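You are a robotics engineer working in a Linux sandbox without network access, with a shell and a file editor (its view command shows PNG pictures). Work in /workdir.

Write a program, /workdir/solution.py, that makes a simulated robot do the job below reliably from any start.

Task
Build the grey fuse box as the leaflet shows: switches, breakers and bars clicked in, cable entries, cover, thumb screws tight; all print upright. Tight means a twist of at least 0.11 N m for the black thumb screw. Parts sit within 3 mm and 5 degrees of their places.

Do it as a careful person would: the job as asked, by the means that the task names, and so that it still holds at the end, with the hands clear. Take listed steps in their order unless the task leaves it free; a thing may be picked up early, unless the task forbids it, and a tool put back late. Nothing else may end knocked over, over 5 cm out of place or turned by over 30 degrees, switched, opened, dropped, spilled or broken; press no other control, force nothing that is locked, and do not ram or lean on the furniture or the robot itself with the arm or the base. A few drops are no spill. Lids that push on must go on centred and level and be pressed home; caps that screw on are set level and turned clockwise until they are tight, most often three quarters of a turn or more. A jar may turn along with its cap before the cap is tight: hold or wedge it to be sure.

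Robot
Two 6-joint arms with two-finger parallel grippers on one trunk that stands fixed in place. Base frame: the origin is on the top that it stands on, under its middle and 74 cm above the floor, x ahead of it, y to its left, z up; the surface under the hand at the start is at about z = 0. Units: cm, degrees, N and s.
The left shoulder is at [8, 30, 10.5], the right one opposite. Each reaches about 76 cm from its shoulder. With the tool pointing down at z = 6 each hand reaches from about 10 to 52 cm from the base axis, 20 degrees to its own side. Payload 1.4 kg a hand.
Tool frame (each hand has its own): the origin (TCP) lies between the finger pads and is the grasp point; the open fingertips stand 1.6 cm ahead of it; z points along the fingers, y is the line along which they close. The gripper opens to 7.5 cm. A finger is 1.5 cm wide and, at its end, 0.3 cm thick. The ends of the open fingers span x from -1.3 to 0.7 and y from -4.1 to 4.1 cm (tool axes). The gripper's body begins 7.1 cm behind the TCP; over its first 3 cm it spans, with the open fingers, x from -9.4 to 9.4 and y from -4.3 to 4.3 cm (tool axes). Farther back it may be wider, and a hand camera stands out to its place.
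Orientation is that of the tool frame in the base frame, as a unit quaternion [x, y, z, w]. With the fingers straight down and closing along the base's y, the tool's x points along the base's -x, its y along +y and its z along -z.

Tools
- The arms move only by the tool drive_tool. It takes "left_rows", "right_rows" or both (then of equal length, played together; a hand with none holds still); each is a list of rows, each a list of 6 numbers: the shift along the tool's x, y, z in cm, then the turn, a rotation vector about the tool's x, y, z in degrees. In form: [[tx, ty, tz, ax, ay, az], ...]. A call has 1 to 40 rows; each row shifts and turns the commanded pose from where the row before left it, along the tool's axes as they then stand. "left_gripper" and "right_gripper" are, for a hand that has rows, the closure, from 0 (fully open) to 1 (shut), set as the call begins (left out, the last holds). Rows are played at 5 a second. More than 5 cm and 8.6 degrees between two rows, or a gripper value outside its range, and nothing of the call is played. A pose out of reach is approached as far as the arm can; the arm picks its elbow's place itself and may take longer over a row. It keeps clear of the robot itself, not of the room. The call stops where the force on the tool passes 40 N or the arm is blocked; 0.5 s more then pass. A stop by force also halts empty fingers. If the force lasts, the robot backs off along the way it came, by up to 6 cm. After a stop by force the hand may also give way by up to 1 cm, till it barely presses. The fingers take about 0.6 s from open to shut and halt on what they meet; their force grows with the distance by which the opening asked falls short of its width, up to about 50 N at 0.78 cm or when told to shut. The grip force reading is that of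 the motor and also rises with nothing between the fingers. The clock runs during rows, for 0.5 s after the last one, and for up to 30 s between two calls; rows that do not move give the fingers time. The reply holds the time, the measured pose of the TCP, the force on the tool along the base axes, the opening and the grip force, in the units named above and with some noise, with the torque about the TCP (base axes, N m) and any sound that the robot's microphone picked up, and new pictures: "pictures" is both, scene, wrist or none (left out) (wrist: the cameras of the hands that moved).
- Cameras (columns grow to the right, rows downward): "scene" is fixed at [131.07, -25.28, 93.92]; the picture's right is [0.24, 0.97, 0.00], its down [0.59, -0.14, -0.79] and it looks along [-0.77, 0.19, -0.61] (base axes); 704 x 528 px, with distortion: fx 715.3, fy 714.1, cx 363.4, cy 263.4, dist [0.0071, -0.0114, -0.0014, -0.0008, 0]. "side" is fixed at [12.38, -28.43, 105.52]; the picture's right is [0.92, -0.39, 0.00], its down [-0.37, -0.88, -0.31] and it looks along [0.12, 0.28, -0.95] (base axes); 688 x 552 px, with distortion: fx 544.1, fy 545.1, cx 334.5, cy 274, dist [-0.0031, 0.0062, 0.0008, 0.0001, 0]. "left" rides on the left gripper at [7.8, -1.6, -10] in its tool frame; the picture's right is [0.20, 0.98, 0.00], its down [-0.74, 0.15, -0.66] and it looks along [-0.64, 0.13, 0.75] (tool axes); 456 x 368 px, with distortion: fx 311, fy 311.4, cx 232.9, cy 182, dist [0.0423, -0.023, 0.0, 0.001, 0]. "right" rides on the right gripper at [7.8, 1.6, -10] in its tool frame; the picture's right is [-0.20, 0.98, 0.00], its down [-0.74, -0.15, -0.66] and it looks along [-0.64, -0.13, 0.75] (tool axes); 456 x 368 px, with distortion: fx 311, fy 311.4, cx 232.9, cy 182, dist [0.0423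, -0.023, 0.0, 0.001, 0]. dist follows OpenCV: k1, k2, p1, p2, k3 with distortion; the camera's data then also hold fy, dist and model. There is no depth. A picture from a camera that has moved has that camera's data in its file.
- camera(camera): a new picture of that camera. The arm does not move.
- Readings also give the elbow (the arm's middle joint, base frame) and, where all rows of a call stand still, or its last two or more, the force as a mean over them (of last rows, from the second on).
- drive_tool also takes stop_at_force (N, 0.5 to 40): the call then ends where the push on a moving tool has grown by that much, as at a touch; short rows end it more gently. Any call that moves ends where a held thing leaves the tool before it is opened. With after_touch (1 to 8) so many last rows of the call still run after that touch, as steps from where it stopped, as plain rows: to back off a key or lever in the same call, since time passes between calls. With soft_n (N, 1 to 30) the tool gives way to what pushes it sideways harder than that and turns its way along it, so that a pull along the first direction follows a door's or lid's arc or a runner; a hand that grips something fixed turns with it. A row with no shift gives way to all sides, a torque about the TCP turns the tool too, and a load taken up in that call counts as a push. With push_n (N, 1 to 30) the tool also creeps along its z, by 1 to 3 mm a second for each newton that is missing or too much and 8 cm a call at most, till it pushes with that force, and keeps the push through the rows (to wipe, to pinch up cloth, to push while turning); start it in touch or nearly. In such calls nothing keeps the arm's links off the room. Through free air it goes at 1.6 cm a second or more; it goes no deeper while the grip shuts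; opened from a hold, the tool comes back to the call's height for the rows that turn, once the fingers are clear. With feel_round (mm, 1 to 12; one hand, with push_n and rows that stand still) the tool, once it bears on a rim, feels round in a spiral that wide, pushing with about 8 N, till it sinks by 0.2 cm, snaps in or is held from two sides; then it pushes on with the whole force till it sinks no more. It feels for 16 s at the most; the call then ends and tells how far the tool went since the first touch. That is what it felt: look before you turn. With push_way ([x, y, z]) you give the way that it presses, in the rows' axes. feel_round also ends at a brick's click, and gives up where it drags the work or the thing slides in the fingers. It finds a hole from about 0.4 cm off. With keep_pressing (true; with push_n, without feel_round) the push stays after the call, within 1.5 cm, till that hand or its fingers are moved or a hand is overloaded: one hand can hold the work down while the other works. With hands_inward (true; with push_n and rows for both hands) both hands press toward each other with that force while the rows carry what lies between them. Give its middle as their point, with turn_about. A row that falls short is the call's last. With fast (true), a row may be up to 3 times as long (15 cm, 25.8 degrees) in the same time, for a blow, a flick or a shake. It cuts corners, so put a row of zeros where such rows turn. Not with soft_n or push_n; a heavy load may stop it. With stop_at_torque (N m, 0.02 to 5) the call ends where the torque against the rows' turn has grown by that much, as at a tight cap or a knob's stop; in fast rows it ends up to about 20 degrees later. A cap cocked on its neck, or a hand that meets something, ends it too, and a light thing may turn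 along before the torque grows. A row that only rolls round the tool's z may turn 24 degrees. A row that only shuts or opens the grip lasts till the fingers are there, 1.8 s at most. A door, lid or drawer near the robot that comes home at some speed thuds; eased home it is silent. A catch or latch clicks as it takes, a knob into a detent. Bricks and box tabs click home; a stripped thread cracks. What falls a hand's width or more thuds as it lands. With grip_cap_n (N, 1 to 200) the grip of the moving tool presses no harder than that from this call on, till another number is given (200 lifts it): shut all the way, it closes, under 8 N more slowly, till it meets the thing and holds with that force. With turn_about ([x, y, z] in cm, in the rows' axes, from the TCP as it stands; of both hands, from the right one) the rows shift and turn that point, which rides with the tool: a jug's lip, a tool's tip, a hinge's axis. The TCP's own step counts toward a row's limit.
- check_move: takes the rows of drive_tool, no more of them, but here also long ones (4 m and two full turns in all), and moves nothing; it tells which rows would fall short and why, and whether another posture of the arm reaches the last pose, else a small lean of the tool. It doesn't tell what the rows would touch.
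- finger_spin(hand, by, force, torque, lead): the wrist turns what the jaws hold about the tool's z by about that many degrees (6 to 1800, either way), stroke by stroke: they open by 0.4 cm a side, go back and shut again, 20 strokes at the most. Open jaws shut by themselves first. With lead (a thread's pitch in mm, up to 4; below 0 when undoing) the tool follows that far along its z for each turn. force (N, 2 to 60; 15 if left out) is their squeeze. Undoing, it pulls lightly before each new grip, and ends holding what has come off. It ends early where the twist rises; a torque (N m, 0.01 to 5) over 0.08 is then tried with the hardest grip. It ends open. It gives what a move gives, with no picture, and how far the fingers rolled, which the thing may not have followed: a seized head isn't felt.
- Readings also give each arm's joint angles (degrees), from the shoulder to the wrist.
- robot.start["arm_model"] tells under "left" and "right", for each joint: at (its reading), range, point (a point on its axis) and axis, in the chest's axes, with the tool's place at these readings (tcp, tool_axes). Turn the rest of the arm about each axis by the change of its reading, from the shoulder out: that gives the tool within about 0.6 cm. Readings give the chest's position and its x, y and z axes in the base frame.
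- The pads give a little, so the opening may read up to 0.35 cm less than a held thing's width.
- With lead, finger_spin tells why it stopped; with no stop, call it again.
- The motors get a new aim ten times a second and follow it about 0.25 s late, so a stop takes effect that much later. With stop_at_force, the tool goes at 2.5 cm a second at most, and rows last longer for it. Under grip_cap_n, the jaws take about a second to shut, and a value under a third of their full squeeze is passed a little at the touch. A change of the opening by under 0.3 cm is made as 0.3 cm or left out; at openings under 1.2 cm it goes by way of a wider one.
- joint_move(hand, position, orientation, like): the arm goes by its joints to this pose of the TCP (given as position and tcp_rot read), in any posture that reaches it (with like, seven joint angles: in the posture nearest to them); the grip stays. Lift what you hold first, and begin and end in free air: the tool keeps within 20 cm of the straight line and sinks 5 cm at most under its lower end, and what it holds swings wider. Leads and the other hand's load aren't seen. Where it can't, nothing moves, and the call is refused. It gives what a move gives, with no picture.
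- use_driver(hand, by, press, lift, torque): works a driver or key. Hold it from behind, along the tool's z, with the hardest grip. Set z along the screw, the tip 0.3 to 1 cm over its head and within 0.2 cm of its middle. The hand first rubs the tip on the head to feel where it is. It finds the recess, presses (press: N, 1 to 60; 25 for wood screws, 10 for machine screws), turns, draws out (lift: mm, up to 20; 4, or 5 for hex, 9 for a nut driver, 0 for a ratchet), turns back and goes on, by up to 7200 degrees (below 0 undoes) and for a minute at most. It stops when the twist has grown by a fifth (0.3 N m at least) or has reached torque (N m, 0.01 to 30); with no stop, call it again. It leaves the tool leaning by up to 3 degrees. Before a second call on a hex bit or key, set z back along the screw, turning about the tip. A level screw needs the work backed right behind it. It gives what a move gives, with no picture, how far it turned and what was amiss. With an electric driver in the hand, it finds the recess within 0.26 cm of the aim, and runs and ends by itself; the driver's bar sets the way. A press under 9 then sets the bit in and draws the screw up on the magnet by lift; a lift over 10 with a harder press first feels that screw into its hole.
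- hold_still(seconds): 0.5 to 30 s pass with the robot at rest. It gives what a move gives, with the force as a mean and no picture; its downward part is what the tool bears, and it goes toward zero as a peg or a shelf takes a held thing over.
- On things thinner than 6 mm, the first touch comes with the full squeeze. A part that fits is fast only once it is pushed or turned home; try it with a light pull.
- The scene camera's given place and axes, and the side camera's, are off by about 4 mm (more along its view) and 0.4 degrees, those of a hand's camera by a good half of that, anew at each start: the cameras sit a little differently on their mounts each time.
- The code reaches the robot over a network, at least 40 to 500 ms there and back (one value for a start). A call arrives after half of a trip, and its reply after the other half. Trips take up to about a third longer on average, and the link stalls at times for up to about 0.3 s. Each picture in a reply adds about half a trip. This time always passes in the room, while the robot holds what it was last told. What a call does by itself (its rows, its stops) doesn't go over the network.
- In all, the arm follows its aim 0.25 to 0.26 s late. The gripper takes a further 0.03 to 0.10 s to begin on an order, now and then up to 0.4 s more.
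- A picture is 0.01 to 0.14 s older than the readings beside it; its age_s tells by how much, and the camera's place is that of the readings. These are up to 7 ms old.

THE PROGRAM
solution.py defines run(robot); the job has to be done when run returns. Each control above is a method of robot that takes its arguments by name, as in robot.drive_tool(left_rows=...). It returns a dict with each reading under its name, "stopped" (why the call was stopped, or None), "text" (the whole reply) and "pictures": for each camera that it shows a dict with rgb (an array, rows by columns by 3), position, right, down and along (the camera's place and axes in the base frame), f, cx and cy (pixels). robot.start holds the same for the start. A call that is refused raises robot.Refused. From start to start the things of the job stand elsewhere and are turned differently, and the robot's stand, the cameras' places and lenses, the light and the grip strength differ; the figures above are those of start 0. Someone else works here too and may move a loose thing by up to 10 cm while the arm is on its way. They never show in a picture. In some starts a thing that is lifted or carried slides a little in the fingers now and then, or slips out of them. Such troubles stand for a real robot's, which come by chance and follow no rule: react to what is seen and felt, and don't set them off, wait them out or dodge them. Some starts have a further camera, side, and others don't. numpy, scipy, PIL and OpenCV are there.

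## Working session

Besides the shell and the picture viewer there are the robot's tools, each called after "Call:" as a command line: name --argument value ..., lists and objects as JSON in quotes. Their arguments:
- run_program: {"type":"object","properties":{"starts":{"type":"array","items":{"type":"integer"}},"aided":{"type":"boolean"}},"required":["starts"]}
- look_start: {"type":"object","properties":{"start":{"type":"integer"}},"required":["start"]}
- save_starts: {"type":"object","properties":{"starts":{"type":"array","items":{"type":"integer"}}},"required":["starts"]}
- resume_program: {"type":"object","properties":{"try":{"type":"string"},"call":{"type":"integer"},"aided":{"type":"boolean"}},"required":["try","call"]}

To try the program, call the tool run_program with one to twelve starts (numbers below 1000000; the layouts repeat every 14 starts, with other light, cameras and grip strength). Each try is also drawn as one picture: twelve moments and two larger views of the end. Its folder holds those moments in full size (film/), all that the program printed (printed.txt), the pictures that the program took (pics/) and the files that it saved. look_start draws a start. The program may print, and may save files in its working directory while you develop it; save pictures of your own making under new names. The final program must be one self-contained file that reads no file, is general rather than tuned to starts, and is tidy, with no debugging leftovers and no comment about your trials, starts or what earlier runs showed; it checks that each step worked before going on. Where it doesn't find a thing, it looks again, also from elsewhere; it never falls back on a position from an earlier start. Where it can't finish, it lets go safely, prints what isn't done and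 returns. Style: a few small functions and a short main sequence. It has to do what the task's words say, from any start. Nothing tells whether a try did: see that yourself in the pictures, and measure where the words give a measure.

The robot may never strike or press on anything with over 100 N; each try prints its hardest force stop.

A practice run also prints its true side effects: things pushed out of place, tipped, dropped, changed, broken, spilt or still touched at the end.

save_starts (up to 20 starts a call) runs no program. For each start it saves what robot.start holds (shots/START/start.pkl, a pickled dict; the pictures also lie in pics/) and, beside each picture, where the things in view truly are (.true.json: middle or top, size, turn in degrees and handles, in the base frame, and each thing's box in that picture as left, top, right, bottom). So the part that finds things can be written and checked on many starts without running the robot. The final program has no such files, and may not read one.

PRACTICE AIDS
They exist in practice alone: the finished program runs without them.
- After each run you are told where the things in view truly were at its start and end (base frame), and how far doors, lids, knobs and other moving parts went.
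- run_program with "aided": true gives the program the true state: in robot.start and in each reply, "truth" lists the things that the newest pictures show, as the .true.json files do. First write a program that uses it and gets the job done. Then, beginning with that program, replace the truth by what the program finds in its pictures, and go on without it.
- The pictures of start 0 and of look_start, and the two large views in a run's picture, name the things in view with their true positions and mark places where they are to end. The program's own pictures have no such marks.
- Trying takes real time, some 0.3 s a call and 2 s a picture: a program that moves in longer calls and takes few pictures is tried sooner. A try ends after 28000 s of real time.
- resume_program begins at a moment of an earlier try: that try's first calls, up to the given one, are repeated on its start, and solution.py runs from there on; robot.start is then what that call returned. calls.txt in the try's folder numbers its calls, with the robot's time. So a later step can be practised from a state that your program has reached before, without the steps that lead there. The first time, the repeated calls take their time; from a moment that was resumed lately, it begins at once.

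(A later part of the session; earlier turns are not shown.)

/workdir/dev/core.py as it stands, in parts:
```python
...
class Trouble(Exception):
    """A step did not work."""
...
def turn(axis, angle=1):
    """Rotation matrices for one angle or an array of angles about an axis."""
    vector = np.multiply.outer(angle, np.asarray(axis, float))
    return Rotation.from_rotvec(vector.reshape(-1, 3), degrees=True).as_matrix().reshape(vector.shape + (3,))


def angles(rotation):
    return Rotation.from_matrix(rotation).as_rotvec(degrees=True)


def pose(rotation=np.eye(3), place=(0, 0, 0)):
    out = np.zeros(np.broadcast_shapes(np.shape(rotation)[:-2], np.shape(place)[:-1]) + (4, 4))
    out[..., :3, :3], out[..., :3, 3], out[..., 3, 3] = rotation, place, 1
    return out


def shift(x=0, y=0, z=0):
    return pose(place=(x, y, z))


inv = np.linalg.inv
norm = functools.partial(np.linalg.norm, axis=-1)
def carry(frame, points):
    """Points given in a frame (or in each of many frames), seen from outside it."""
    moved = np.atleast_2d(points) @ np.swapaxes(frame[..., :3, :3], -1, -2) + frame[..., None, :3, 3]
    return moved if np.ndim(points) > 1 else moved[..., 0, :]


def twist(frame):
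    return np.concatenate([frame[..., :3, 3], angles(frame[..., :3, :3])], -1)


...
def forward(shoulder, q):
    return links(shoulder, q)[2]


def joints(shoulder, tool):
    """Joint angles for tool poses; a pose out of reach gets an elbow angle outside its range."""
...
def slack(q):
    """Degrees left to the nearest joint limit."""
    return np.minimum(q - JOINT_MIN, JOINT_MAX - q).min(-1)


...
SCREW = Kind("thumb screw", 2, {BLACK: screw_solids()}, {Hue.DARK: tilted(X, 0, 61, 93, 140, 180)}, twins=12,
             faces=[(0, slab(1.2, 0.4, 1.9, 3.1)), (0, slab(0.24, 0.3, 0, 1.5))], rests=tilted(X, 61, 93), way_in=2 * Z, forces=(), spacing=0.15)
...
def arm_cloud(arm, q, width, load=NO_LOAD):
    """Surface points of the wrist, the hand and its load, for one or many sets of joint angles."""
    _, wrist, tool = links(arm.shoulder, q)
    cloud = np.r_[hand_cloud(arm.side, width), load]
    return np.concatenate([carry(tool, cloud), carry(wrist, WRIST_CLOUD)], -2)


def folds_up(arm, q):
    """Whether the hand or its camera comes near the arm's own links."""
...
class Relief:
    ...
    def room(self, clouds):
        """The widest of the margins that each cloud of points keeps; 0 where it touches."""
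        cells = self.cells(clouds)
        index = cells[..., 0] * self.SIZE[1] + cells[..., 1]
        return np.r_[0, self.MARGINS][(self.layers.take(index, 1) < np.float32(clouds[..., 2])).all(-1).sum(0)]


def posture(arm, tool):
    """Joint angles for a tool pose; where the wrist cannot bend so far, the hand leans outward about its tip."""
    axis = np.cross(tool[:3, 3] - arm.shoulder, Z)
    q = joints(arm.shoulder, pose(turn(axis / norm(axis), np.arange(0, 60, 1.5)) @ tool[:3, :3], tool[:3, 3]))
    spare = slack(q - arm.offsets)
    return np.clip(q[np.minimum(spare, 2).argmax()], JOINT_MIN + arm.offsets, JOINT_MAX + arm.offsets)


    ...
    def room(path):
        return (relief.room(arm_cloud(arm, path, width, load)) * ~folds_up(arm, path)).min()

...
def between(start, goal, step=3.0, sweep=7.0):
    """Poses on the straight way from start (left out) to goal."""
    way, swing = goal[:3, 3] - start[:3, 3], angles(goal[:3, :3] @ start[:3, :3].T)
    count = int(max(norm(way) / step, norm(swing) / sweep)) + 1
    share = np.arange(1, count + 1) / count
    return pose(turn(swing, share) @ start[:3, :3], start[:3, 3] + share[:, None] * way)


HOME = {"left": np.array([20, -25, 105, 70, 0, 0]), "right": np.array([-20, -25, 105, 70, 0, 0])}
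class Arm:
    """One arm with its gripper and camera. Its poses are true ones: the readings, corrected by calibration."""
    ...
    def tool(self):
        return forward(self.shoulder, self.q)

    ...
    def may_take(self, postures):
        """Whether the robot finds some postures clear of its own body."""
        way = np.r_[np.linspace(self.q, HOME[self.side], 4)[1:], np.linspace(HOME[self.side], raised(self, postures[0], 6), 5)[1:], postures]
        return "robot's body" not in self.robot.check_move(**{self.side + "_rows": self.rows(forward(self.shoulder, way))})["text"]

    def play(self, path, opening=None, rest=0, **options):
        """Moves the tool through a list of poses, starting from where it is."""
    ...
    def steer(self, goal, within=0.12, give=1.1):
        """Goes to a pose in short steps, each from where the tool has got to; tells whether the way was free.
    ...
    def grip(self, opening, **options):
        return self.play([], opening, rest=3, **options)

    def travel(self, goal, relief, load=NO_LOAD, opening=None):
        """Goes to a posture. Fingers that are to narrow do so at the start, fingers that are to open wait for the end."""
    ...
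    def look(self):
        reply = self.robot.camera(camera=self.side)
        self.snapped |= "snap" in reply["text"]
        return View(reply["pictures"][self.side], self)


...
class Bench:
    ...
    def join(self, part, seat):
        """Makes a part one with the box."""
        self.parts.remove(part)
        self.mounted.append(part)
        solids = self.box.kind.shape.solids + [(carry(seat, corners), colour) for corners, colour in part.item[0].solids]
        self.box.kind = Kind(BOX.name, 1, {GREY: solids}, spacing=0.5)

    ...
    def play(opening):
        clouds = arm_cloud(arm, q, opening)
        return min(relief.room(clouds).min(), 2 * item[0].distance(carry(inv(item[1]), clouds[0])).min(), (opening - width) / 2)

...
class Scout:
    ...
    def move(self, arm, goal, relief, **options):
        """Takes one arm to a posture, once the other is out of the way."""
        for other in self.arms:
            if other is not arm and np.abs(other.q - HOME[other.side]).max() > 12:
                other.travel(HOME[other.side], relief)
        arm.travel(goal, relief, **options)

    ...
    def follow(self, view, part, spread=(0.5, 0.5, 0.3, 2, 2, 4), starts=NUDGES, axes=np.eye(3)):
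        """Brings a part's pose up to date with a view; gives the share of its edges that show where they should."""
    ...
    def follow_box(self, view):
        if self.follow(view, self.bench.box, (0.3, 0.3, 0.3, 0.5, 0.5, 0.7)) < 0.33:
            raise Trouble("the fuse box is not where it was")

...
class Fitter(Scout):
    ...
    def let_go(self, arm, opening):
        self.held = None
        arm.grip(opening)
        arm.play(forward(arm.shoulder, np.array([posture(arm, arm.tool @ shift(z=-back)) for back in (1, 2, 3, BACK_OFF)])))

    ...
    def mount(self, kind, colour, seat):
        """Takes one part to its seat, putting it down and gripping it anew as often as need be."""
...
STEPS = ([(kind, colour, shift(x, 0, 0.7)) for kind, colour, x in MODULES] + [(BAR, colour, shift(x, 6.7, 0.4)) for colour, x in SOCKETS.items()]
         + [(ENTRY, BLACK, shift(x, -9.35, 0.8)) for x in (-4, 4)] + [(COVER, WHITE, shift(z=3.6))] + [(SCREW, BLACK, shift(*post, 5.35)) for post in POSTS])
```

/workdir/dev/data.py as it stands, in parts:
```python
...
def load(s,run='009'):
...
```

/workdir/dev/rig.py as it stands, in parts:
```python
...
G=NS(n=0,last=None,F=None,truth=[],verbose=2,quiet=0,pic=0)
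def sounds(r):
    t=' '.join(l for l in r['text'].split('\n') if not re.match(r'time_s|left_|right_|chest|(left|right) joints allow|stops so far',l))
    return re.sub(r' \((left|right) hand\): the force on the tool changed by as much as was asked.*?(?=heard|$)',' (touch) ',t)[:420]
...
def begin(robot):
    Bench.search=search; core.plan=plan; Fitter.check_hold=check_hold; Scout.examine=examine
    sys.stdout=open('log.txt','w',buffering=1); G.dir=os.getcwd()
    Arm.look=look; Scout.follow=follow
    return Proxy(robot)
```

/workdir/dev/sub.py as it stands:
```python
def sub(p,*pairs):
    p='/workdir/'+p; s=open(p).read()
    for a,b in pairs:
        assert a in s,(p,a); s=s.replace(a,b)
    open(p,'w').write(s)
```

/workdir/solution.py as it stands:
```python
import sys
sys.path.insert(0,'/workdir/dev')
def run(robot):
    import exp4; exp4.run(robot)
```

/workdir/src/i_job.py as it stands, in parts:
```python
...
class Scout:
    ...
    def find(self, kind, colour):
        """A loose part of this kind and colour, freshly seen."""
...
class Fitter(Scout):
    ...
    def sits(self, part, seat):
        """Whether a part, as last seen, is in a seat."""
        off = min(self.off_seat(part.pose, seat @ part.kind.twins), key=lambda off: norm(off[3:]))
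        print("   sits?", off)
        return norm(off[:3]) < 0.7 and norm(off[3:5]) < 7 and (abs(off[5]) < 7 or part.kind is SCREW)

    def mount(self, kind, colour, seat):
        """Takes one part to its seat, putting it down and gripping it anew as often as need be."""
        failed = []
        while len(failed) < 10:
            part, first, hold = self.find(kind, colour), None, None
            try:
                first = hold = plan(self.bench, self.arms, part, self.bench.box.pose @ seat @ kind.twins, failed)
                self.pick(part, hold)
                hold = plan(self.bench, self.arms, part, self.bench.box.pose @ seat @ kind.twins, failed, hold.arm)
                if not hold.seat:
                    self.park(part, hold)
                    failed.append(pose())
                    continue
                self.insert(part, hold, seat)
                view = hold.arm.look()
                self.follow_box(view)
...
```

```bash
cd /workdir; cat dev/exset.py dev/exview.py dev/lg.sh dev/show.py dev/zoom.py dev/data.py dev/pl.py
```

```text
"""offline test of examine on saved views: exset.py runs... ; K=kind suffix"""
from rig import *
def cases(pats):
    for pat in pats:
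        for d in sorted(glob.glob('/workdir/runs/'+pat+'*')):
            if not os.path.exists(d+'/log.txt'): continue
            vs=sorted(int(f[-8:-4]) for f in glob.glob(d+'/v*.pkl')); seen=[]
            for m in re.finditer(r'== ck (\d+) \w+ ([a-z ]+)\n',open(d+'/log.txt').read()):
                n=int(m[1]); k=K.get(m[2]); ns=[v for v in vs if v>n][:2]
                if not k or len(ns)<2 or k.name[-5:] not in os.environ.get('K',k.name): continue
                V=[loadview(d,x) for x in ns]; B=bench_of(V[1]); c=[p for p in B.parts if p.kind is k]
                if not c or not V[1].D.truth: continue
                p=min(c,key=lambda p:sum(norm(v.pixels(p.centre)-(228,100))-0 for v in V)); T=[t for t in V[1].D.truth if kind_of(t) is k]
                if not T: continue
                t=min(T,key=lambda t:norm(p.centre-t['centre']))
                if sum(norm(np.array(t['centre'])-s)<.3 for s in seen)>1: continue
                seen.append(np.array(t['centre'])); Zs=np.load(d+'/around.npz'); B.surroundings=Zs['s']; B.ground=Relief([],Zs['g'])
                yield d.split('/')[-1].replace('start','')+':%d'%ns[1],V,B,p,t
if __name__=='__main__':
    R={}
    for name,V,B,p,t in cases(sys.argv[1:]):
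        t0=time.time(); off=norm(p.centre-t['centre']); f=B.review(V,p) if hasattr(B,'review') else identify(V,p.kind,p.pose,B.items(p),(1,1,.4,6,6,10))
        e=f.centre-t['centre']; dt=np.degrees(np.arccos(f.pose[2,2].clip(-1,1)))-t['tilt']
        if off<2: R.setdefault(p.kind.name,[]).append((f.score,*e,abs(dt),time.time()-t0))
        if off>2 or f.score<float(os.environ.get('T',.45)) or norm(e)>.7 or abs(dt)>8: print(name,p.kind.name[-5:],'%.2f'%f.score,'off %.1f'%off,e.round(1),'tilt %d %+d'%(t['tilt'],dt))
    for k,r in R.items(): r=np.array(r); print(k,len(r),'score',np.percentile(r[:,0],[10,50]).round(2),'mean',r[:,1:4].mean(0).round(2),'sd',r[:,1:4].std(0).round(2),'tilt %.1f'%r[:,4].mean(),'%.1fs'%r[:,5].mean())
from exset import *
ims=[]; R=55
for a in sys.argv[1:]:
    run,n=a.split(':')
    for name,V,B,p,t in cases([run.replace('_','_start')]):
        if name==a and p.kind is not COVER:
            f=B.review(V,p); g,=B.judge(V,p.kind,[p.pose],p,spread=(1,1,.4,6,6,10)); print(a,'review %.2f'%f.score,f.centre,'prior %.2f'%g.score,g.centre,'true',t['centre'],t['tilt'])
            for v in V:
                v.rgb=255*(v.rgb/255)**.7; c=v.pixels(f.centre); sc=105/R
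                for it in ([],[f.item],[g.item]): ims.append(cv2.getRectSubPix(draw(v,it,[v.hand],sc),(210,210),tuple(map(float,(c+.5)*sc))))
mont(ims,'/workdir/v/m.png',6,1)
#!/bin/bash
# lg.sh run_start pattern [from] [n]
grep -nE "$2" /workdir/runs/${1/_/_start}/log.txt | sed -E 's/(chest|left_|right_)[a-z_ ]+:[^;]*; //g; s/black //g; s/thumb //g; s/cable //g; s/ +/ /g; s/\[ /[/g; s/core\.//' | cut -c1-${W:-150} | tail -n +${3:-1} | head -${4:-40}
"""show.py run n1 n2 ... : views with the fits made in them"""
from rig import *
def fits(d,n):
    out=[]
    if os.path.exists(f'{d}/fits{n:04d}.pkl'):
        f=open(f'{d}/fits{n:04d}.pkl','rb')
        while f.peek(1): out.append(pickle.load(f))
    return out
if __name__=='__main__':
    d=glob.glob('/workdir/runs/'+sys.argv[1]+'*')[0]; ims=[]; sc=float(os.environ.get('S',1.4))
    for n in map(int,sys.argv[2:]):
        v=loadview(d,n); v.rgb=255*(v.rgb/255)**.8; B=bench_of(v) if v.D.state else None; it=[((B.box.kind if k=='box' else K[k]).shapes[c],T) for k,c,_,T,_ in fits(d,n)]*(not os.environ.get('RAW'))
        oth=[]
        im=draw(v,it,[v.hand]+oth,sc); cv2.putText(im,str(n),(3,14),0,.5,(0,255,255),1); ims.append(im)
    mont(ims,'/workdir/v/m.png',int(os.environ.get('C',2 if sc>1.1 else 3)),1)
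"""zoom.py run:n[:kindsuffix] ... crops round the last fitted part (or the nearest part of that kind), raw and drawn"""
from show import *
ims=[]; R=int(os.environ.get('R',70))
for a in sys.argv[1:]:
    run,n,*k=a.split(':'); d=glob.glob('/workdir/runs/'+run.replace('_','_start'))[0]; v=loadview(d,int(n)); v.rgb=255*(v.rgb/255)**float(os.environ.get('G',.6)); B=bench_of(v)
    f=[x for x in fits(d,int(n)) if x[0]!='box']
    if k: p=min([p for p in B.parts if p.kind.name.endswith(k[0])],key=lambda p:norm(v.pixels(p.centre)-(228,110))); it=p.item
    else: it=(K[f[-1][0]].shapes[f[-1][1]],f[-1][3])
    c=v.pixels(carry(it[1],it[0].centre)); sc=160/R
    for items in ([],[it])[:1+(not os.environ.get('RAW'))]:
        im=draw(v,items,[v.hand],sc); im=cv2.getRectSubPix(im,(320,320),tuple(map(float,(c+.5)*sc))); cv2.putText(im,a,(3,14),0,.45,(0,255,255),1); ims.append(im)
mont(ims,'/workdir/v/m.png',4,1)
from dv import *
STARTS=[112,114,115,116,117,119,120,121,122,123,124,125]
def tp(t): return pose(turn(Z,t['yaw']),np.array(t['centre'])-[0,0,t['size'][2]/2])
class Stub: adjust=Arm.adjust
def load(s,run='009'):
    A={};V=[]
    for f in sorted(glob.glob(f'/workdir/runs/{run}_start{s}/v*.pkl')):
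        d=NS(**pickle.load(open(f,'rb')))
        if d.side not in A:
            a=A[d.side]=Stub(); a.side=d.side; a.offsets=np.zeros(6); a.mount=d.mount; a.shoulder=SHOULDER[d.side]; a.first=joints(a.shoulder,tool(SHOULDER[d.side]*[1,1,0]+[34,0,11]))
        a=A[d.side]; a.reading=d.reading; a.width=d.width
        v=View(d.pic,a); v.name=f'{s}:{f[-6:-4]}'; v.s=s; V.append(v)
    return list(A.values()),V
NAME={'grey fuse box':BOX,'white fuse box cover':COVER,'switch':SWITCH,'breaker':BREAKER,' bar':BAR,'entry':ENTRY,'screw':SCREW}
def kind_of(t): return next((k for n,k in NAME.items() if t['name'].endswith(n)),None)
def truebox(s): return tp([t for t in alltruth(s) if 'grey fuse' in t['name']][0])
def match(p,s,box=None):
    T=p.pose if box is None else truebox(s)@inv(box)@p.pose; c=carry(T,p.kind.shape.centre)
    t=min([t for t in alltruth(s) if kind_of(t) is p.kind],key=lambda t:norm(c-t['centre']))
    return t,c-t['centre'],np.degrees(np.arccos(T[2,2])),np.degrees(np.arctan2(T[1,0],T[0,0]))
CN={RED:'red',BLACK:'black',BLUE:'blue',GREEN:'green',YELLOW:'yellow',WHITE:'white'}
from detview import *
import os
for k in K.values():
    t=time.time(); g=grips(k) if k.faces else [[]]; print(k.name,len(g[0]),round(time.time()-t,1),end='; ')
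print(len(hand_cloud('left',3.)),len(hand_cloud('left',3.,9)))
def desc(ch,kind): return ' | '.join('%s w%.1f (%.0f,%.0f t%.0f) T%.0f%s p%.1f'%(m.arm.side[0],m.width,*carry(m.place,kind.shape.centre)[:2],np.degrees(np.arccos(m.place[2,2].clip(-1,1))),np.degrees(np.arccos(-m.tool[2,2].clip(-1,1))),' SK%d'%m.skew if m.skew else '',m.play) for m in ch)
if __name__=='__main__':
  for s in map(int,sys.argv[1:]):
    A,V,B=loadbench(s)
    seats={SWITCH:(-2.7,0,.7),BREAKER:(3.6,0,.7),BAR:(2.8,6.7,.4),ENTRY:(4,-9.35,.8),COVER:(0,0,3.6),SCREW:(9.5,7,4.8)}
    done=0
    for p in sorted(B.parts,key=lambda p:list(seats).index(p.kind)):
        if p.kind.name[-5:] not in os.environ.get('K',p.kind.name) or p.kind is BREAKER and (done:=done+1)>1: B.parts.remove(p); continue
        t=time.time()
        try:
            ch=plan(B,A,p,B.box.pose@pose(place=seats[p.kind])@p.kind.twins)
            print(s,p.kind.name[-6:],'%d/%d/%d c%.0f'%DEBUG[-1],'%.1fs'%(time.time()-t),desc(ch,p.kind))
        except Trouble as e: print(s,p.kind.name,p.centre,e,'%.1fs'%(time.time()-t))
        B.parts.remove(p)
```

```bash
cd /workdir; sed -n 310,365p runs/017_start219/log.txt | grep -E "fit  box" | cut -c1-170; grep -n "mass\|weigh" -i runs/017_start219/printed.txt shots/0/pics/*.true.json | head -3; cat runs/017_start219/printed.txt | cut -c1-300 | head -20; dev/py - <<'E'
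import json,glob
t=json.load(open(glob.glob('/workdir/shots/0/**/*scene.true.json',recursive=True)[0]))
for x in (t if isinstance(t,list) else t.get('things',t)): print(str(x)[:260])
E
```

```text
  v294 fit  box 0.21 at [35.95  4.97  5.65] moved [-0.01  0.02 -0.05] [-0.   0.  -0.1] TRUE grey fuse [36.1, 5.0, 4.2] y-91 t0
  v303 fit  box 0.33 at [35.97  5.09  5.72] moved [0.02 0.12 0.07] [-0.4 -0.2  0. ] TRUE grey fuse [36.2, 5.0, 4.2] y-91 t0
  v308 fit  box 0.37 at [35.89  5.08  5.68] moved [-0.08 -0.01 -0.04] [-0.  0. -0.] TRUE grey fuse [36.2, 5.0, 4.2] y-91 t0
  v313 fit  box 0.39 at [35.85  5.01  5.43] moved [-0.04 -0.07 -0.25] [0.3 0.1 0. ] TRUE grey fuse [36.2, 5.0, 4.2] y-91 t0
  v318 fit  box 0.63 at [35.82  4.92  5.19] moved [-0.04 -0.08 -0.24] [ 0.2  0.1 -0.1] TRUE grey fuse [36.2, 5.0, 4.2] y-91 t0
{'name': 'black cable entry', 'centre': [23.1, 1.9, 2.6], 'size': [4.4, 1.4, 2.8], 'yaw': -69.0, 'tilt': 0, 'foot_top_z': [1.2, 4.0], 'box': [363, 280, 384, 296]}
{'name': 'black cable entry', 'centre': [15.4, -36.7, 1.4], 'size': [4.4, 1.4, 2.8], 'yaw': -146.0, 'tilt': 0, 'foot_top_z': [0.0, 2.8], 'box': [167, 289, 182, 305]}
{'name': 'white fuse box cover', 'centre': [39.5, -26.0, 3.3], 'size': [23.0, 19.0, 4.3], 'yaw': -90.0, 'tilt': 0, 'foot_top_z': [1.2, 5.5], 'box': [173, 321, 317, 431]}
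{'name': 'red main switch', 'centre': [41.5, 23.6, 5.0], 'size': [3.5, 8.4, 7.6], 'yaw': -90.0, 'tilt': 0, 'foot_top_z': [1.2, 8.8], 'box': [492, 302, 530, 356]}
{'name': 'black trip switch', 'centre': [51.7, 19.1, 2.6], 'size': [3.5, 8.4, 7.6], 'yaw': 0.0, 'tilt': 103, 'foot_top_z': [-0.4, 5.6], 'box': [482, 348, 537, 401]}
{'name': 'blue circuit breaker', 'centre': [28.5, 15.6, 5.0], 'size': [1.7, 8.4, 7.6], 'yaw': -90.0, 'tilt': 0, 'foot_top_z': [1.2, 8.8], 'box': [435, 268, 459, 316]}
{'name': 'blue circuit breaker', 'centre': [28.5, 25.2, 5.0], 'size': [1.7, 8.4, 7.6], 'yaw': -90.0, 'tilt': 0, 'foot_top_z': [1.2, 8.8], 'box': [480, 260, 506, 307]}
{'name': 'blue circuit breaker', 'centre': [28.5, 30.0, 5.0], 'size': [1.7, 8.4, 7.6], 'yaw': -90.0, 'tilt': 0, 'foot_top_z': [1.2, 8.8], 'box': [502, 257, 526, 304]}
{'name': 'yellow circuit breaker', 'centre': [28.5, 20.4, 5.0], 'size': [1.7, 8.4, 7.6], 'yaw': -90.0, 'tilt': 0, 'foot_top_z': [1.2, 8.8], 'box': [457, 263, 483, 312]}
{'name': 'yellow circuit breaker', 'centre': [28.5, 34.8, 5.0], 'size': [1.7, 8.4, 7.6], 'yaw': -90.0, 'tilt': 0, 'foot_top_z': [1.2, 8.8], 'box': [525, 253, 543, 282]}
{'name': 'blue neutral bar', 'centre': [41.5, 29.6, 2.5], 'size': [7.0, 1.4, 2.6], 'yaw': 0.0, 'tilt': 0, 'foot_top_z': [1.2, 3.8], 'box': [528, 312, 552, 346]}
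{'name': 'green earth bar', 'centre': [41.0, 36.2, 1.9], 'size': [7.0, 1.4, 2.6], 'yaw': -169.0, 'tilt': 90, 'foot_top_z': [1.2, 2.6], 'box': [553, 309, 587, 339]}
{'name': 'black thumb screw', 'centre': [6.9, 2.1, 1.3], 'size': [2.5, 2.5, 3.1], 'yaw': 126.0, 'tilt': 93, 'foot_top_z': [-0.5, 3.1], 'box': [349, 245, 365, 257]}
{'name': 'black thumb screw', 'centre': [20.3, -18.5, 1.9], 'size': [2.5, 2.5, 3.1], 'yaw': -6.0, 'tilt': 146, 'foot_top_z': [-0.1, 4.0], 'box': [264, 292, 277, 308]}
{'name': 'grey fuse box', 'centre': [36.0, 0.0, 4.2], 'size': [23.0, 19.0, 6.0], 'yaw': -90.0, 'tilt': 0, 'foot_top_z': [1.2, 7.2], 'box': [310, 282, 457, 387]}
{'name': 'fuse box kit board', 'centre': [36.0, 0.0, 1.5], 'size': [76.0, 28.0, 3.0], 'yaw': -90.0, 'tilt': 0, 'foot_top_z': [0.0, 3.0], 'box': [173, 272, 600, 439]}
```

View /workdir/start0/pics/000_side.png

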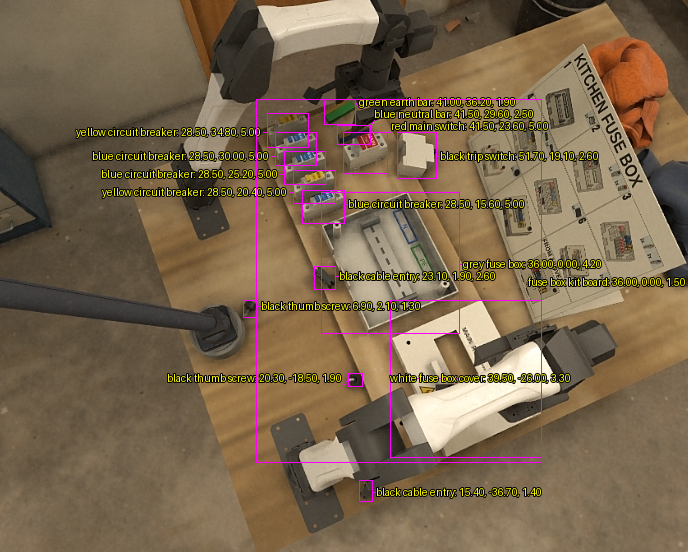

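```bash
cd /workdir; cat dev/sub.py dev/build.sh; cat > src/j_main.py <<'E'


# ---------------------------------------------------------------- thumb screws and the whole job

STROKE_STEP, HEAD_OPENING, THREAD = 8.0, 3.8, 0.55
SNUG, TIGHT = 0.12, 0.2


def stroke(arm, relief, spot):
    """The longest clockwise turn that an arm can make about a spot with its hand upright, as rotations about that spot."""
    tools = pose(turn(Z, np.arange(0, -720, -STROKE_STEP)) @ turn(X, 180), spot)
    q = np.array([posture(arm, tool) for tool in tools])
    lean = norm(twist(inv(tools) @ forward(arm.shoulder, q))[:, 3:])
    fine = (lean < 3.1) & (slack(q - arm.offsets) > 1) & (relief.room(arm_cloud(arm, q, HEAD_OPENING)) > 0.1) & ~folds_up(arm, q)
    runs = [tools[first:first + np.argmin(np.r_[fine[first:first + 26], False]), :3, :3] for first in range(len(tools) // 2)]
    return max(runs, key=len)


class Builder(Fitter):
    def tighten(self, part, seat):
        """Turns a screw that stands in its post down, stroke by stroke with a light grip, and then tight with a firm one."""
        def path(height=0):
            spot = carry(self.bench.box.pose @ seat, (2.95 + height) * Z)
            return forward(arm.shoulder, np.array([posture(arm, tool) for tool in pose(turns, spot)]))

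        relief = self.bench.relief(part)
        turns, arm = max(((stroke(arm, relief, carry(self.bench.box.pose @ seat, 2.95 * Z)), arm) for arm in self.arms), key=lambda pair: len(pair[0]))
        print("   strokes of", len(turns), arm.side)
        self.move(arm, joints(arm.shoulder, path(4)[0]), self.bench.relief(), opening=HEAD_OPENING)
        turned = 0
        for count in range(60):
            if count % 2 == 0:
                self.follow_box(arm.look())
            if count == 0:
                arm.steer(path(2)[0])
            way = path()
            arm.steer(way[0])
            arm.grip(0, grip_cap_n=10)
            if not 2.0 < arm.width < 2.7:
                raise Trouble("the screw's head is not between the fingers")
            stopped = arm.play(way[1:], stop_at_torque=SNUG)["stopped"]
            done = np.abs(way[:, :3, :3] - arm.tool[:3, :3]).max((1, 2)).argmin()
            turned += done * STROKE_STEP
            print("   stroke", count, turned, arm.reply[arm.side + "_torque"], stopped)
            if stopped and self.stall(arm, way, done):
                break
            arm.grip(HEAD_OPENING)
            arm.play(way[done::-1])
        arm.grip(HEAD_OPENING, grip_cap_n=200)
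        self.let_go(arm, HEAD_OPENING)

    def build(self, kind, colour, seat):
        part = self.mount(kind, colour, seat)
        if kind is SCREW:
            self.tighten(part, seat)
            seat = seat @ shift(z=-THREAD)
        self.bench.join(part, seat)

    def rest(self):
        for arm in self.arms:
            arm.travel(HOME[arm.side], self.bench.relief())
E
cat > dev/exp5.py <<'E'
from rig import *
def stall(F,arm,way,done):
    def tq(): return np.array(arm.reply[arm.side+'_torque'])
    def back():
        arm.grip(3.8); d=np.abs(way[:,:3,:3]-arm.tool[:3,:3]).max((1,2)).argmin(); arm.play(way[d::-1]); arm.steer(way[0])
    def box():
        v=arm.look(); F.follow(v,F.bench.box,(0.3,0.3,0.3,0.5,0.5,0.7))
    back(); box(); arm.grip(0,grip_cap_n=200); a0=arm.tool; mode=G.s%2
    print('   STALL start',tq())
    if mode or G.second:
        for T in (0.1,0.15,0.2,0.25,0.3,0.4,0.5,0.7):
            a0=arm.tool; r=arm.play(between(way[0],way[1],sweep=3).tolist() and np.concatenate([between(a,b,sweep=4.1) for a,b in zip(way[:9],way[1:10])]),stop_at_torque=T)
            print('   STALL stop',T,'went %.1f'%angles(a0[:3,:3].T@arm.tool[:3,:3])[2],'tq',tq(),'F',arm.force,r['stopped'],sounds(r)); box(); back(); arm.grip(0)
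            if 'crack' in r['text']: break
    else:
        for j in range(40):
            r=arm.play([arm.tool@pose(turn(Z,4))],rest=3)
            print('   STALL went %.1f'%angles(a0[:3,:3].T@arm.tool[:3,:3])[2],'tq',tq(),'F',arm.force,sounds(r))
            if j%5==4: box()
            if j%15==14: back(); arm.grip(0); a0=arm.tool
    G.second=True
    return True
def run(robot):
    robot=begin(robot); Builder.stall=stall; G.s=int(os.getcwd().split('start')[-1]); G.second=False
    F=G.F=Builder(robot)
    for step in STEPS:
        try: F.build(*step); print('DONE',step[0].name,'%.0fs'%G.last['time_s'])
        except Exception: traceback.print_exc(limit=-3,file=sys.stdout); break
    F.rest()
E
sed -i 's/exp4/exp5/g' solution.py; grep -n "may_take\|class Stub" dev/*.py | grep -v core.py; bash dev/build.sh; dev/py -c "import exp5"
```

```text
def sub(p,*pairs):
    p='/workdir/'+p; s=open(p).read()
    for a,b in pairs:
        assert a in s,(p,a); s=s.replace(a,b)
    open(p,'w').write(s)
#!/bin/bash
cd /workdir/src; cat [a-z]_*.py > /workdir/dev/core.py
dev/data.py:4:class Stub: adjust=Arm.adjust
```

```bash
cd /workdir; dev/py - <<'E'
from sub import sub
sub('src/i_job.py',("""            part, first, hold = self.find(kind, colour), None, None
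""","""            part, first, hold = self.find(kind, colour), None, None
            if kind is SCREW and self.sits(part, seat):
                return part
"""))
sub('dev/data.py',("class Stub: adjust=Arm.adjust","class Stub:\n    adjust=Arm.adjust; q=Arm.q; tool=Arm.tool\n    def may_take(s,p): return True"))
E
bash dev/build.sh; dev/py -c "import exp5"
```

```text
(no output)
```

Call:
run_program --starts '[280,281,282,283,284,285]' --aided true

```text
start 280: the program ran to its end; ended at 818 s after 1099 calls; force stops 0; side effects: none; picture: runs/018_start280/film.png
truly, at the start (base frame, cm): black cable entry middle [23.1, 1.9, 2.6], turned -69.0 degrees; black cable entry middle [15.4, -36.7, 1.4], turned -146.0 degrees; white fuse box cover middle [39.5, -26.0, 3.3], turned -90.0 degrees; red main switch middle [41.5, 23.6, 5.0], turned -90.0 degrees; black trip switch middle [51.7, 19.1, 2.6], turned 0.0 degrees; blue circuit breaker middle [28.5, 15.6, 5.0], turned -90.0 degrees; blue circuit breaker middle [28.5, 25.2, 5.0], turned -90.0 degrees; blue circuit breaker middle [28.5, 30.0, 5.0], turned -90.0 degrees; yellow circuit breaker middle [28.5, 20.4, 5.0], turned -90.0 degrees; yellow circuit breaker middle [28.5, 34.8, 5.0], turned -90.0 degrees; blue neutral bar middle [41.5, 29.6, 2.5], turned 0.0 degrees; green earth bar middle [41.0, 36.2, 1.9], turned -169.0 degrees; black thumb screw middle [6.9, 2.1, 1.3], turned 126.0 degrees; black thumb screw middle [20.3, -18.5, 1.9], turned -6.0 degrees; grey fuse box middle [36.0, 0.0, 4.2], turned -90.0 degrees; fuse box kit board middle [36.0, 0.0, 1.5], turned -90.0 degrees
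truly, at the end (base frame, cm): black cable entry middle [23.1, 1.9, 2.6], turned -69.0 degrees; black cable entry middle [15.4, -36.7, 1.4], turned -146.0 degrees; white fuse box cover middle [39.5, -26.0, 3.3], turned -90.0 degrees; red main switch middle [36.0, 6.4, 5.7], turned -90.0 degrees; black trip switch middle [36.0, 2.8, 5.7], turned -90.0 degrees; blue circuit breaker middle [36.0, 0.1, 5.7], turned -90.0 degrees; blue circuit breaker middle [36.0, -1.7, 5.7], turned -90.0 degrees; blue circuit breaker middle [36.0, -3.5, 5.7], turned -90.0 degrees; yellow circuit breaker middle [36.0, -7.1, 5.7], turned -90.0 degrees; yellow circuit breaker middle [36.0, -5.3, 5.7], turned -90.0 degrees; blue neutral bar middle [41.5, 29.6, 2.5], turned 0.0 degrees; green earth bar middle [41.0, 36.2, 1.9], turned -169.0 degrees; black thumb screw middle [6.9, 2.1, 1.3], turned 126.0 degrees; black thumb screw middle [20.2, -18.7, 1.9], turned -8.0 degrees; grey fuse box middle [36.0, 0.1, 4.2], turned -90.0 degrees; fuse box kit board middle [36.0, 0.0, 1.5], turned -90.0 degrees

start 281: the program ran to its end; ended at 994 s after 1027 calls; force stops 2, the hardest at 52 N; side effects: none; picture: runs/018_start281/film.png
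truly, at the start (base frame, cm): black cable entry middle [22.5, -6.0, 2.6], turned -13.0 degrees; black cable entry middle [16.6, -5.3, 1.4], turned 131.0 degrees; white fuse box cover middle [39.5, -26.0, 3.3], turned -90.0 degrees; red main switch middle [41.5, 23.6, 5.0], turned -90.0 degrees; black trip switch middle [41.5, 16.6, 5.0], turned -90.0 degrees; blue circuit breaker middle [28.5, 15.6, 5.0], turned -90.0 degrees; blue circuit breaker middle [28.5, 25.2, 5.0], turned -90.0 degrees; blue circuit breaker middle [28.5, 30.0, 5.0], turned -90.0 degrees; yellow circuit breaker middle [28.5, 20.4, 5.0], turned -90.0 degrees; yellow circuit breaker middle [28.5, 34.8, 5.0], turned -90.0 degrees; blue neutral bar middle [49.7, 24.1, 1.9], turned -125.0 degrees; green earth bar middle [49.9, 33.3, 1.9], turned 3.0 degrees; black thumb screw middle [13.6, -12.1, 1.3], turned 14.0 degrees; black thumb screw middle [20.5, -24.2, 1.9], turned 28.0 degrees; grey fuse box middle [36.0, 0.0, 4.2], turned -90.0 degrees; fuse box kit board middle [36.0, 0.0, 1.5], turned -90.0 degrees
truly, at the end (base frame, cm): black cable entry middle [22.5, -6.0, 2.6], turned -13.0 degrees; black cable entry middle [16.6, -5.3, 1.4], turned 131.0 degrees; white fuse box cover middle [39.5, -26.0, 3.3], turned -90.0 degrees; red main switch middle [36.0, 6.3, 5.7], turned -90.0 degrees; black trip switch middle [36.0, 2.7, 5.7], turned -90.0 degrees; blue circuit breaker middle [36.0, 0.0, 5.7], turned -90.0 degrees; blue circuit breaker middle [36.0, -1.8, 5.7], turned -90.0 degrees; blue circuit breaker middle [36.0, -3.6, 5.7], turned -90.0 degrees; yellow circuit breaker middle [36.1, -5.4, 5.7], turned -90.0 degrees; yellow circuit breaker middle [40.2, 26.3, 2.1], turned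 176.0 degrees; blue neutral bar middle [49.7, 24.1, 1.9], turned -125.0 degrees; green earth bar middle [49.9, 33.3, 1.9], turned 3.0 degrees; black thumb screw middle [13.6, -12.1, 1.3], turned 14.0 degrees; black thumb screw middle [20.5, -24.2, 1.9], turned 28.0 degrees; fuse box kit board middle [36.0, 0.0, 1.5], turned -90.0 degrees; grey fuse box middle [36.0, 0.0, 4.2], turned -90.0 degrees

start 282: the program ran to its end; ended at 379 s after 385 calls; force stops 0; side effects: none; picture: runs/018_start282/film.png
truly, at the start (base frame, cm): black cable entry middle [18.5, 1.6, 1.4], turned 136.0 degrees; black cable entry middle [19.8, -28.9, 1.4], turned 60.0 degrees; white fuse box cover middle [45.0, -27.1, 3.2], turned 92.0 degrees; red main switch middle [41.5, 23.6, 5.0], turned -90.0 degrees; black trip switch middle [38.2, 17.9, 3.0], turned 118.0 degrees; blue circuit breaker middle [28.5, 15.6, 5.0], turned -90.0 degrees; blue circuit breaker middle [28.5, 25.2, 5.0], turned -90.0 degrees; blue circuit breaker middle [28.5, 30.0, 5.0], turned -90.0 degrees; yellow circuit breaker middle [28.5, 20.4, 5.0], turned -90.0 degrees; yellow circuit breaker middle [28.5, 34.8, 5.0], turned -90.0 degrees; blue neutral bar middle [51.3, 29.4, 0.7], turned 90.0 degrees; green earth bar middle [39.5, 34.6, 1.9], turned -33.0 degrees; black thumb screw middle [17.3, -15.7, 1.3], turned -33.0 degrees; black thumb screw middle [19.6, -17.3, 1.3], turned 158.0 degrees; grey fuse box middle [36.0, 0.0, 4.2], turned -90.0 degrees; fuse box kit board middle [36.0, 0.0, 1.5], turned -90.0 degrees
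truly, at the end (base frame, cm): black cable entry middle [18.5, 1.6, 1.4], turned 136.0 degrees; black cable entry middle [19.8, -28.9, 1.4], turned 60.0 degrees; white fuse box cover middle [45.0, -27.1, 3.2], turned 92.0 degrees; red main switch middle [36.0, 6.3, 5.7], turned -90.0 degrees; black trip switch middle [38.2, 17.9, 3.0], turned 122.0 degrees; blue circuit breaker middle [28.5, 15.6, 5.0], turned -90.0 degrees; blue circuit breaker middle [28.5, 25.2, 5.0], turned -90.0 degrees; blue circuit breaker middle [28.5, 30.0, 5.0], turned -90.0 degrees; yellow circuit breaker middle [28.5, 20.4, 5.0], turned -90.0 degrees; yellow circuit breaker middle [28.5, 34.8, 5.0], turned -90.0 degrees; blue neutral bar middle [51.3, 29.4, 0.7], turned 90.0 degrees; green earth bar middle [39.5, 34.6, 1.9], turned -33.0 degrees; black thumb screw middle [17.3, -15.7, 1.3], turned -33.0 degrees; black thumb screw middle [19.6, -17.3, 1.3], turned 158.0 degrees; fuse box kit board middle [36.0, 0.0, 1.5], turned -90.0 degrees; grey fuse box middle [36.0, 0.0, 4.2], turned -90.0 degrees

start 283: the program ran to its end; ended at 721 s after 540 calls; force stops 1, the hardest at 48 N; side effects: none; picture: runs/018_start283/film.png
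truly, at the start (base frame, cm): black cable entry middle [13.3, -24.9, 1.4], turned -87.0 degrees; black cable entry middle [11.6, 12.5, 1.4], turned -116.0 degrees; white fuse box cover middle [34.5, -21.0, 3.3], turned -90.0 degrees; red main switch middle [36.5, 28.6, 5.0], turned -90.0 degrees; black trip switch middle [36.5, 21.6, 5.0], turned -90.0 degrees; blue circuit breaker middle [23.5, 20.6, 5.0], turned -90.0 degrees; blue circuit breaker middle [23.5, 30.2, 5.0], turned -90.0 degrees; blue circuit breaker middle [23.5, 35.0, 5.0], turned -90.0 degrees; yellow circuit breaker middle [23.5, 25.4, 5.0], turned -90.0 degrees; yellow circuit breaker middle [23.5, 39.8, 5.0], turned -90.0 degrees; blue neutral bar middle [44.8, 36.1, 1.9], turned 54.0 degrees; green earth bar middle [34.8, 42.8, 1.9], turned 168.0 degrees; black thumb screw middle [15.3, -19.6, 1.6], turned -9.0 degrees; black thumb screw middle [13.3, 0.1, 0.9], turned -32.0 degrees; grey fuse box middle [31.0, 5.0, 4.2], turned -90.0 degrees; fuse box kit board middle [31.0, 5.0, 1.5], turned -90.0 degrees
truly, at the end (base frame, cm): black cable entry middle [13.3, -24.9, 1.4], turned -87.0 degrees; black cable entry middle [11.6, 12.5, 1.4], turned -116.0 degrees; white fuse box cover middle [34.5, -21.0, 3.3], turned -90.0 degrees; red main switch middle [31.0, 11.3, 5.7], turned -90.0 degrees; black trip switch middle [31.0, 7.7, 5.7], turned -90.0 degrees; blue circuit breaker middle [31.0, 3.2, 5.7], turned -90.0 degrees; blue circuit breaker middle [31.0, 1.4, 5.7], turned -90.0 degrees; blue circuit breaker middle [31.0, 5.0, 5.7], turned -90.0 degrees; yellow circuit breaker middle [31.1, -2.2, 5.7], turned -90.0 degrees; yellow circuit breaker middle [31.0, -0.4, 5.7], turned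 -90.0 degrees; blue neutral bar middle [44.8, 36.1, 1.9], turned 54.0 degrees; green earth bar middle [34.8, 42.8, 1.9], turned 168.0 degrees; black thumb screw middle [15.3, -19.6, 1.6], turned -9.0 degrees; black thumb screw middle [13.3, 0.1, 0.9], turned -32.0 degrees; grey fuse box middle [31.0, 5.0, 4.2], turned -90.0 degrees; fuse box kit board middle [31.0, 5.0, 1.5], turned -90.0 degrees

start 284: the program ran to its end; ended at 240 s after 236 calls; force stops 0; side effects: unit trip switch is still touched; unit trip switch does not stay where it was left; picture: runs/018_start284/film.png
truly, at the start (base frame, cm): black cable entry middle [16.5, -11.6, 1.4], turned -12.0 degrees; black cable entry middle [19.2, -5.7, 1.4], turned 122.0 degrees; white fuse box cover middle [41.2, -25.4, 3.3], turned 85.0 degrees; red main switch middle [41.5, 23.6, 5.0], turned -90.0 degrees; black trip switch middle [39.4, 17.2, 3.0], turned -99.0 degrees; blue circuit breaker middle [28.5, 15.6, 5.0], turned -90.0 degrees; blue circuit breaker middle [28.5, 25.2, 5.0], turned -90.0 degrees; blue circuit breaker middle [28.5, 30.0, 5.0], turned -90.0 degrees; yellow circuit breaker middle [28.5, 20.4, 5.0], turned -90.0 degrees; yellow circuit breaker middle [28.5, 34.8, 5.0], turned -90.0 degrees; blue neutral bar middle [41.5, 29.6, 2.5], turned 0.0 degrees; green earth bar middle [40.4, 33.7, 1.9], turned -155.0 degrees; black thumb screw middle [20.3, -26.7, 1.6], turned 178.0 degrees; black thumb screw middle [15.1, -32.6, 0.9], turned 55.0 degrees; grey fuse box middle [36.0, 0.0, 4.2], turned -90.0 degrees; fuse box kit board middle [36.0, 0.0, 1.5], turned -90.0 degrees
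truly, at the end (base frame, cm): black cable entry middle [16.5, -11.6, 1.4], turned -12.0 degrees; black cable entry middle [19.2, -5.7, 1.4], turned 122.0 degrees; white fuse box cover middle [41.2, -25.4, 3.3], turned 85.0 degrees; red main switch middle [36.0, 6.3, 5.7], turned -90.0 degrees; black trip switch middle [25.9, -38.2, 20.3], turned -25.0 degrees; blue circuit breaker middle [28.5, 15.6, 5.0], turned -90.0 degrees; blue circuit breaker middle [28.5, 25.2, 5.0], turned -90.0 degrees; blue circuit breaker middle [28.5, 30.0, 5.0], turned -90.0 degrees; yellow circuit breaker middle [28.5, 20.4, 5.0], turned -90.0 degrees; yellow circuit breaker middle [28.5, 34.8, 5.0], turned -90.0 degrees; blue neutral bar middle [41.5, 29.6, 2.5], turned 0.0 degrees; green earth bar middle [40.4, 33.7, 1.9], turned -155.0 degrees; black thumb screw middle [20.3, -26.7, 1.6], turned 178.0 degrees; black thumb screw middle [15.1, -32.6, 0.9], turned 55.0 degrees; grey fuse box middle [36.0, 0.0, 4.2], turned -90.0 degrees; fuse box kit board middle [36.0, 0.0, 1.5], turned -90.0 degrees

start 285: the program ran to its end; ended at 875 s after 634 calls; force stops 1, the hardest at 47 N; side effects: none; picture: runs/018_start285/film.png
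truly, at the start (base frame, cm): black cable entry middle [20.1, 8.5, 0.7], turned -97.0 degrees; black cable entry middle [19.4, -30.3, 1.4], turned -55.0 degrees; white fuse box cover middle [41.5, -26.1, 3.3], turned -168.0 degrees; red main switch middle [41.5, 23.6, 5.0], turned -90.0 degrees; black trip switch middle [41.5, 16.6, 5.0], turned -90.0 degrees; blue circuit breaker middle [28.5, 15.6, 5.0], turned -90.0 degrees; blue circuit breaker middle [28.5, 25.2, 5.0], turned -90.0 degrees; blue circuit breaker middle [28.5, 30.0, 5.0], turned -90.0 degrees; yellow circuit breaker middle [28.5, 20.4, 5.0], turned -90.0 degrees; yellow circuit breaker middle [28.5, 34.8, 5.0], turned -90.0 degrees; blue neutral bar middle [48.0, 26.4, 1.9], turned 86.0 degrees; green earth bar middle [38.8, 36.5, 1.9], turned -38.0 degrees; black thumb screw middle [24.4, -24.7, 2.5], turned 125.0 degrees; black thumb screw middle [19.7, -2.8, 1.3], turned 39.0 degrees; grey fuse box middle [36.0, 0.0, 4.2], turned -90.0 degrees; fuse box kit board middle [36.0, 0.0, 1.5], turned -90.0 degrees
truly, at the end (base frame, cm): black cable entry middle [20.1, 8.5, 0.7], turned -97.0 degrees; black cable entry middle [19.4, -30.3, 1.4], turned -55.0 degrees; white fuse box cover middle [41.5, -26.1, 3.3], turned -168.0 degrees; red main switch middle [36.0, 6.3, 5.7], turned -90.0 degrees; black trip switch middle [36.0, 2.7, 5.7], turned -90.0 degrees; blue circuit breaker middle [36.0, 0.0, 5.7], turned -90.0 degrees; blue circuit breaker middle [36.1, -1.8, 5.7], turned -90.0 degrees; blue circuit breaker middle [36.1, -3.6, 5.7], turned -90.0 degrees; yellow circuit breaker middle [36.0, -5.4, 5.7], turned -90.0 degrees; yellow circuit breaker middle [36.0, -7.2, 5.7], turned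 -90.0 degrees; blue neutral bar middle [48.0, 26.4, 1.9], turned 86.0 degrees; green earth bar middle [38.8, 36.5, 1.9], turned -38.0 degrees; black thumb screw middle [24.6, -24.6, 2.5], turned 51.0 degrees; black thumb screw middle [19.7, -2.8, 1.3], turned 39.0 degrees; fuse box kit board middle [36.0, 0.0, 1.5], turned -90.0 degrees; grey fuse box middle [36.0, 0.0, 4.2], turned -90.0 degrees
```

```bash
cd /workdir; for s in 280 281 282 283 284 285; do echo == $s; grep -nE -A9 "Traceback" runs/018_start$s/log.txt | grep -vE "\^\^|~~" | grep -E "Error|Trouble|line" | cut -c1-130 | tail -4; grep -nE "^Trouble|search of" runs/018_start$s/log.txt | cut -c1-100| grep -v "search of" | head -8; done
```

```text
== 280
624-  File "/workdir/dev/core.py", line 1449, in build
626-  File "/workdir/dev/core.py", line 1389, in mount
627-    raise Trouble(f"the {kind.name} could not be mounted")
628-core.Trouble: the bar could not be mounted
144:Trouble: a part slipped from the fingers
548:Trouble: no way to take the bar to its place
553:Trouble: no way to take the bar to its place
559:Trouble: no way to take the bar to its place
564:Trouble: no way to take the bar to its place
574:Trouble: no way to take the bar to its place
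583:Trouble: no way to take the bar to its place
592:Trouble: no way to take the bar to its place
== 281
688-  File "/workdir/dev/core.py", line 1449, in build
690-  File "/workdir/dev/core.py", line 1389, in mount
691-    raise Trouble(f"the {kind.name} could not be mounted")
692-core.Trouble: the breaker could not be mounted
395:Trouble: a part slipped from the fingers
429:Trouble: a part slipped from the fingers
558:Trouble: a part slipped from the fingers
581:Trouble: a part slipped from the fingers
== 282
186-  File "/workdir/dev/core.py", line 1363, in mount
189-  File "/workdir/dev/core.py", line 1202, in find
190-    raise Trouble(f"no {kind.name} is to be found")
191-core.Trouble: no switch is to be found
== 283
494-  File "/workdir/dev/core.py", line 1449, in build
496-  File "/workdir/dev/core.py", line 1389, in mount
497-    raise Trouble(f"the {kind.name} could not be mounted")
498-core.Trouble: the bar could not be mounted
52:Trouble: a part slipped from the fingers
420:Trouble: no way to take the bar to its place
425:Trouble: no way to take the bar to its place
430:Trouble: no way to take the bar to its place
435:Trouble: no way to take the bar to its place
444:Trouble: no way to take the bar to its place
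453:Trouble: no way to take the bar to its place
462:Trouble: no way to take the bar to its place
== 284
175-  File "/workdir/dev/rig.py", line 17, in call
49:Trouble: a part slipped from the fingers
== 285
571-  File "/workdir/dev/core.py", line 1449, in build
573-  File "/workdir/dev/core.py", line 1389, in mount
574-    raise Trouble(f"the {kind.name} could not be mounted")
575-core.Trouble: the bar could not be mounted
497:Trouble: no way to take the bar to its place
502:Trouble: no way to take the bar to its place
507:Trouble: no way to take the bar to its place
512:Trouble: no way to take the bar to its place
521:Trouble: no way to take the bar to its place
530:Trouble: no way to take the bar to its place
539:Trouble: no way to take the bar to its place
548:Trouble: no way to take the bar to its place
```

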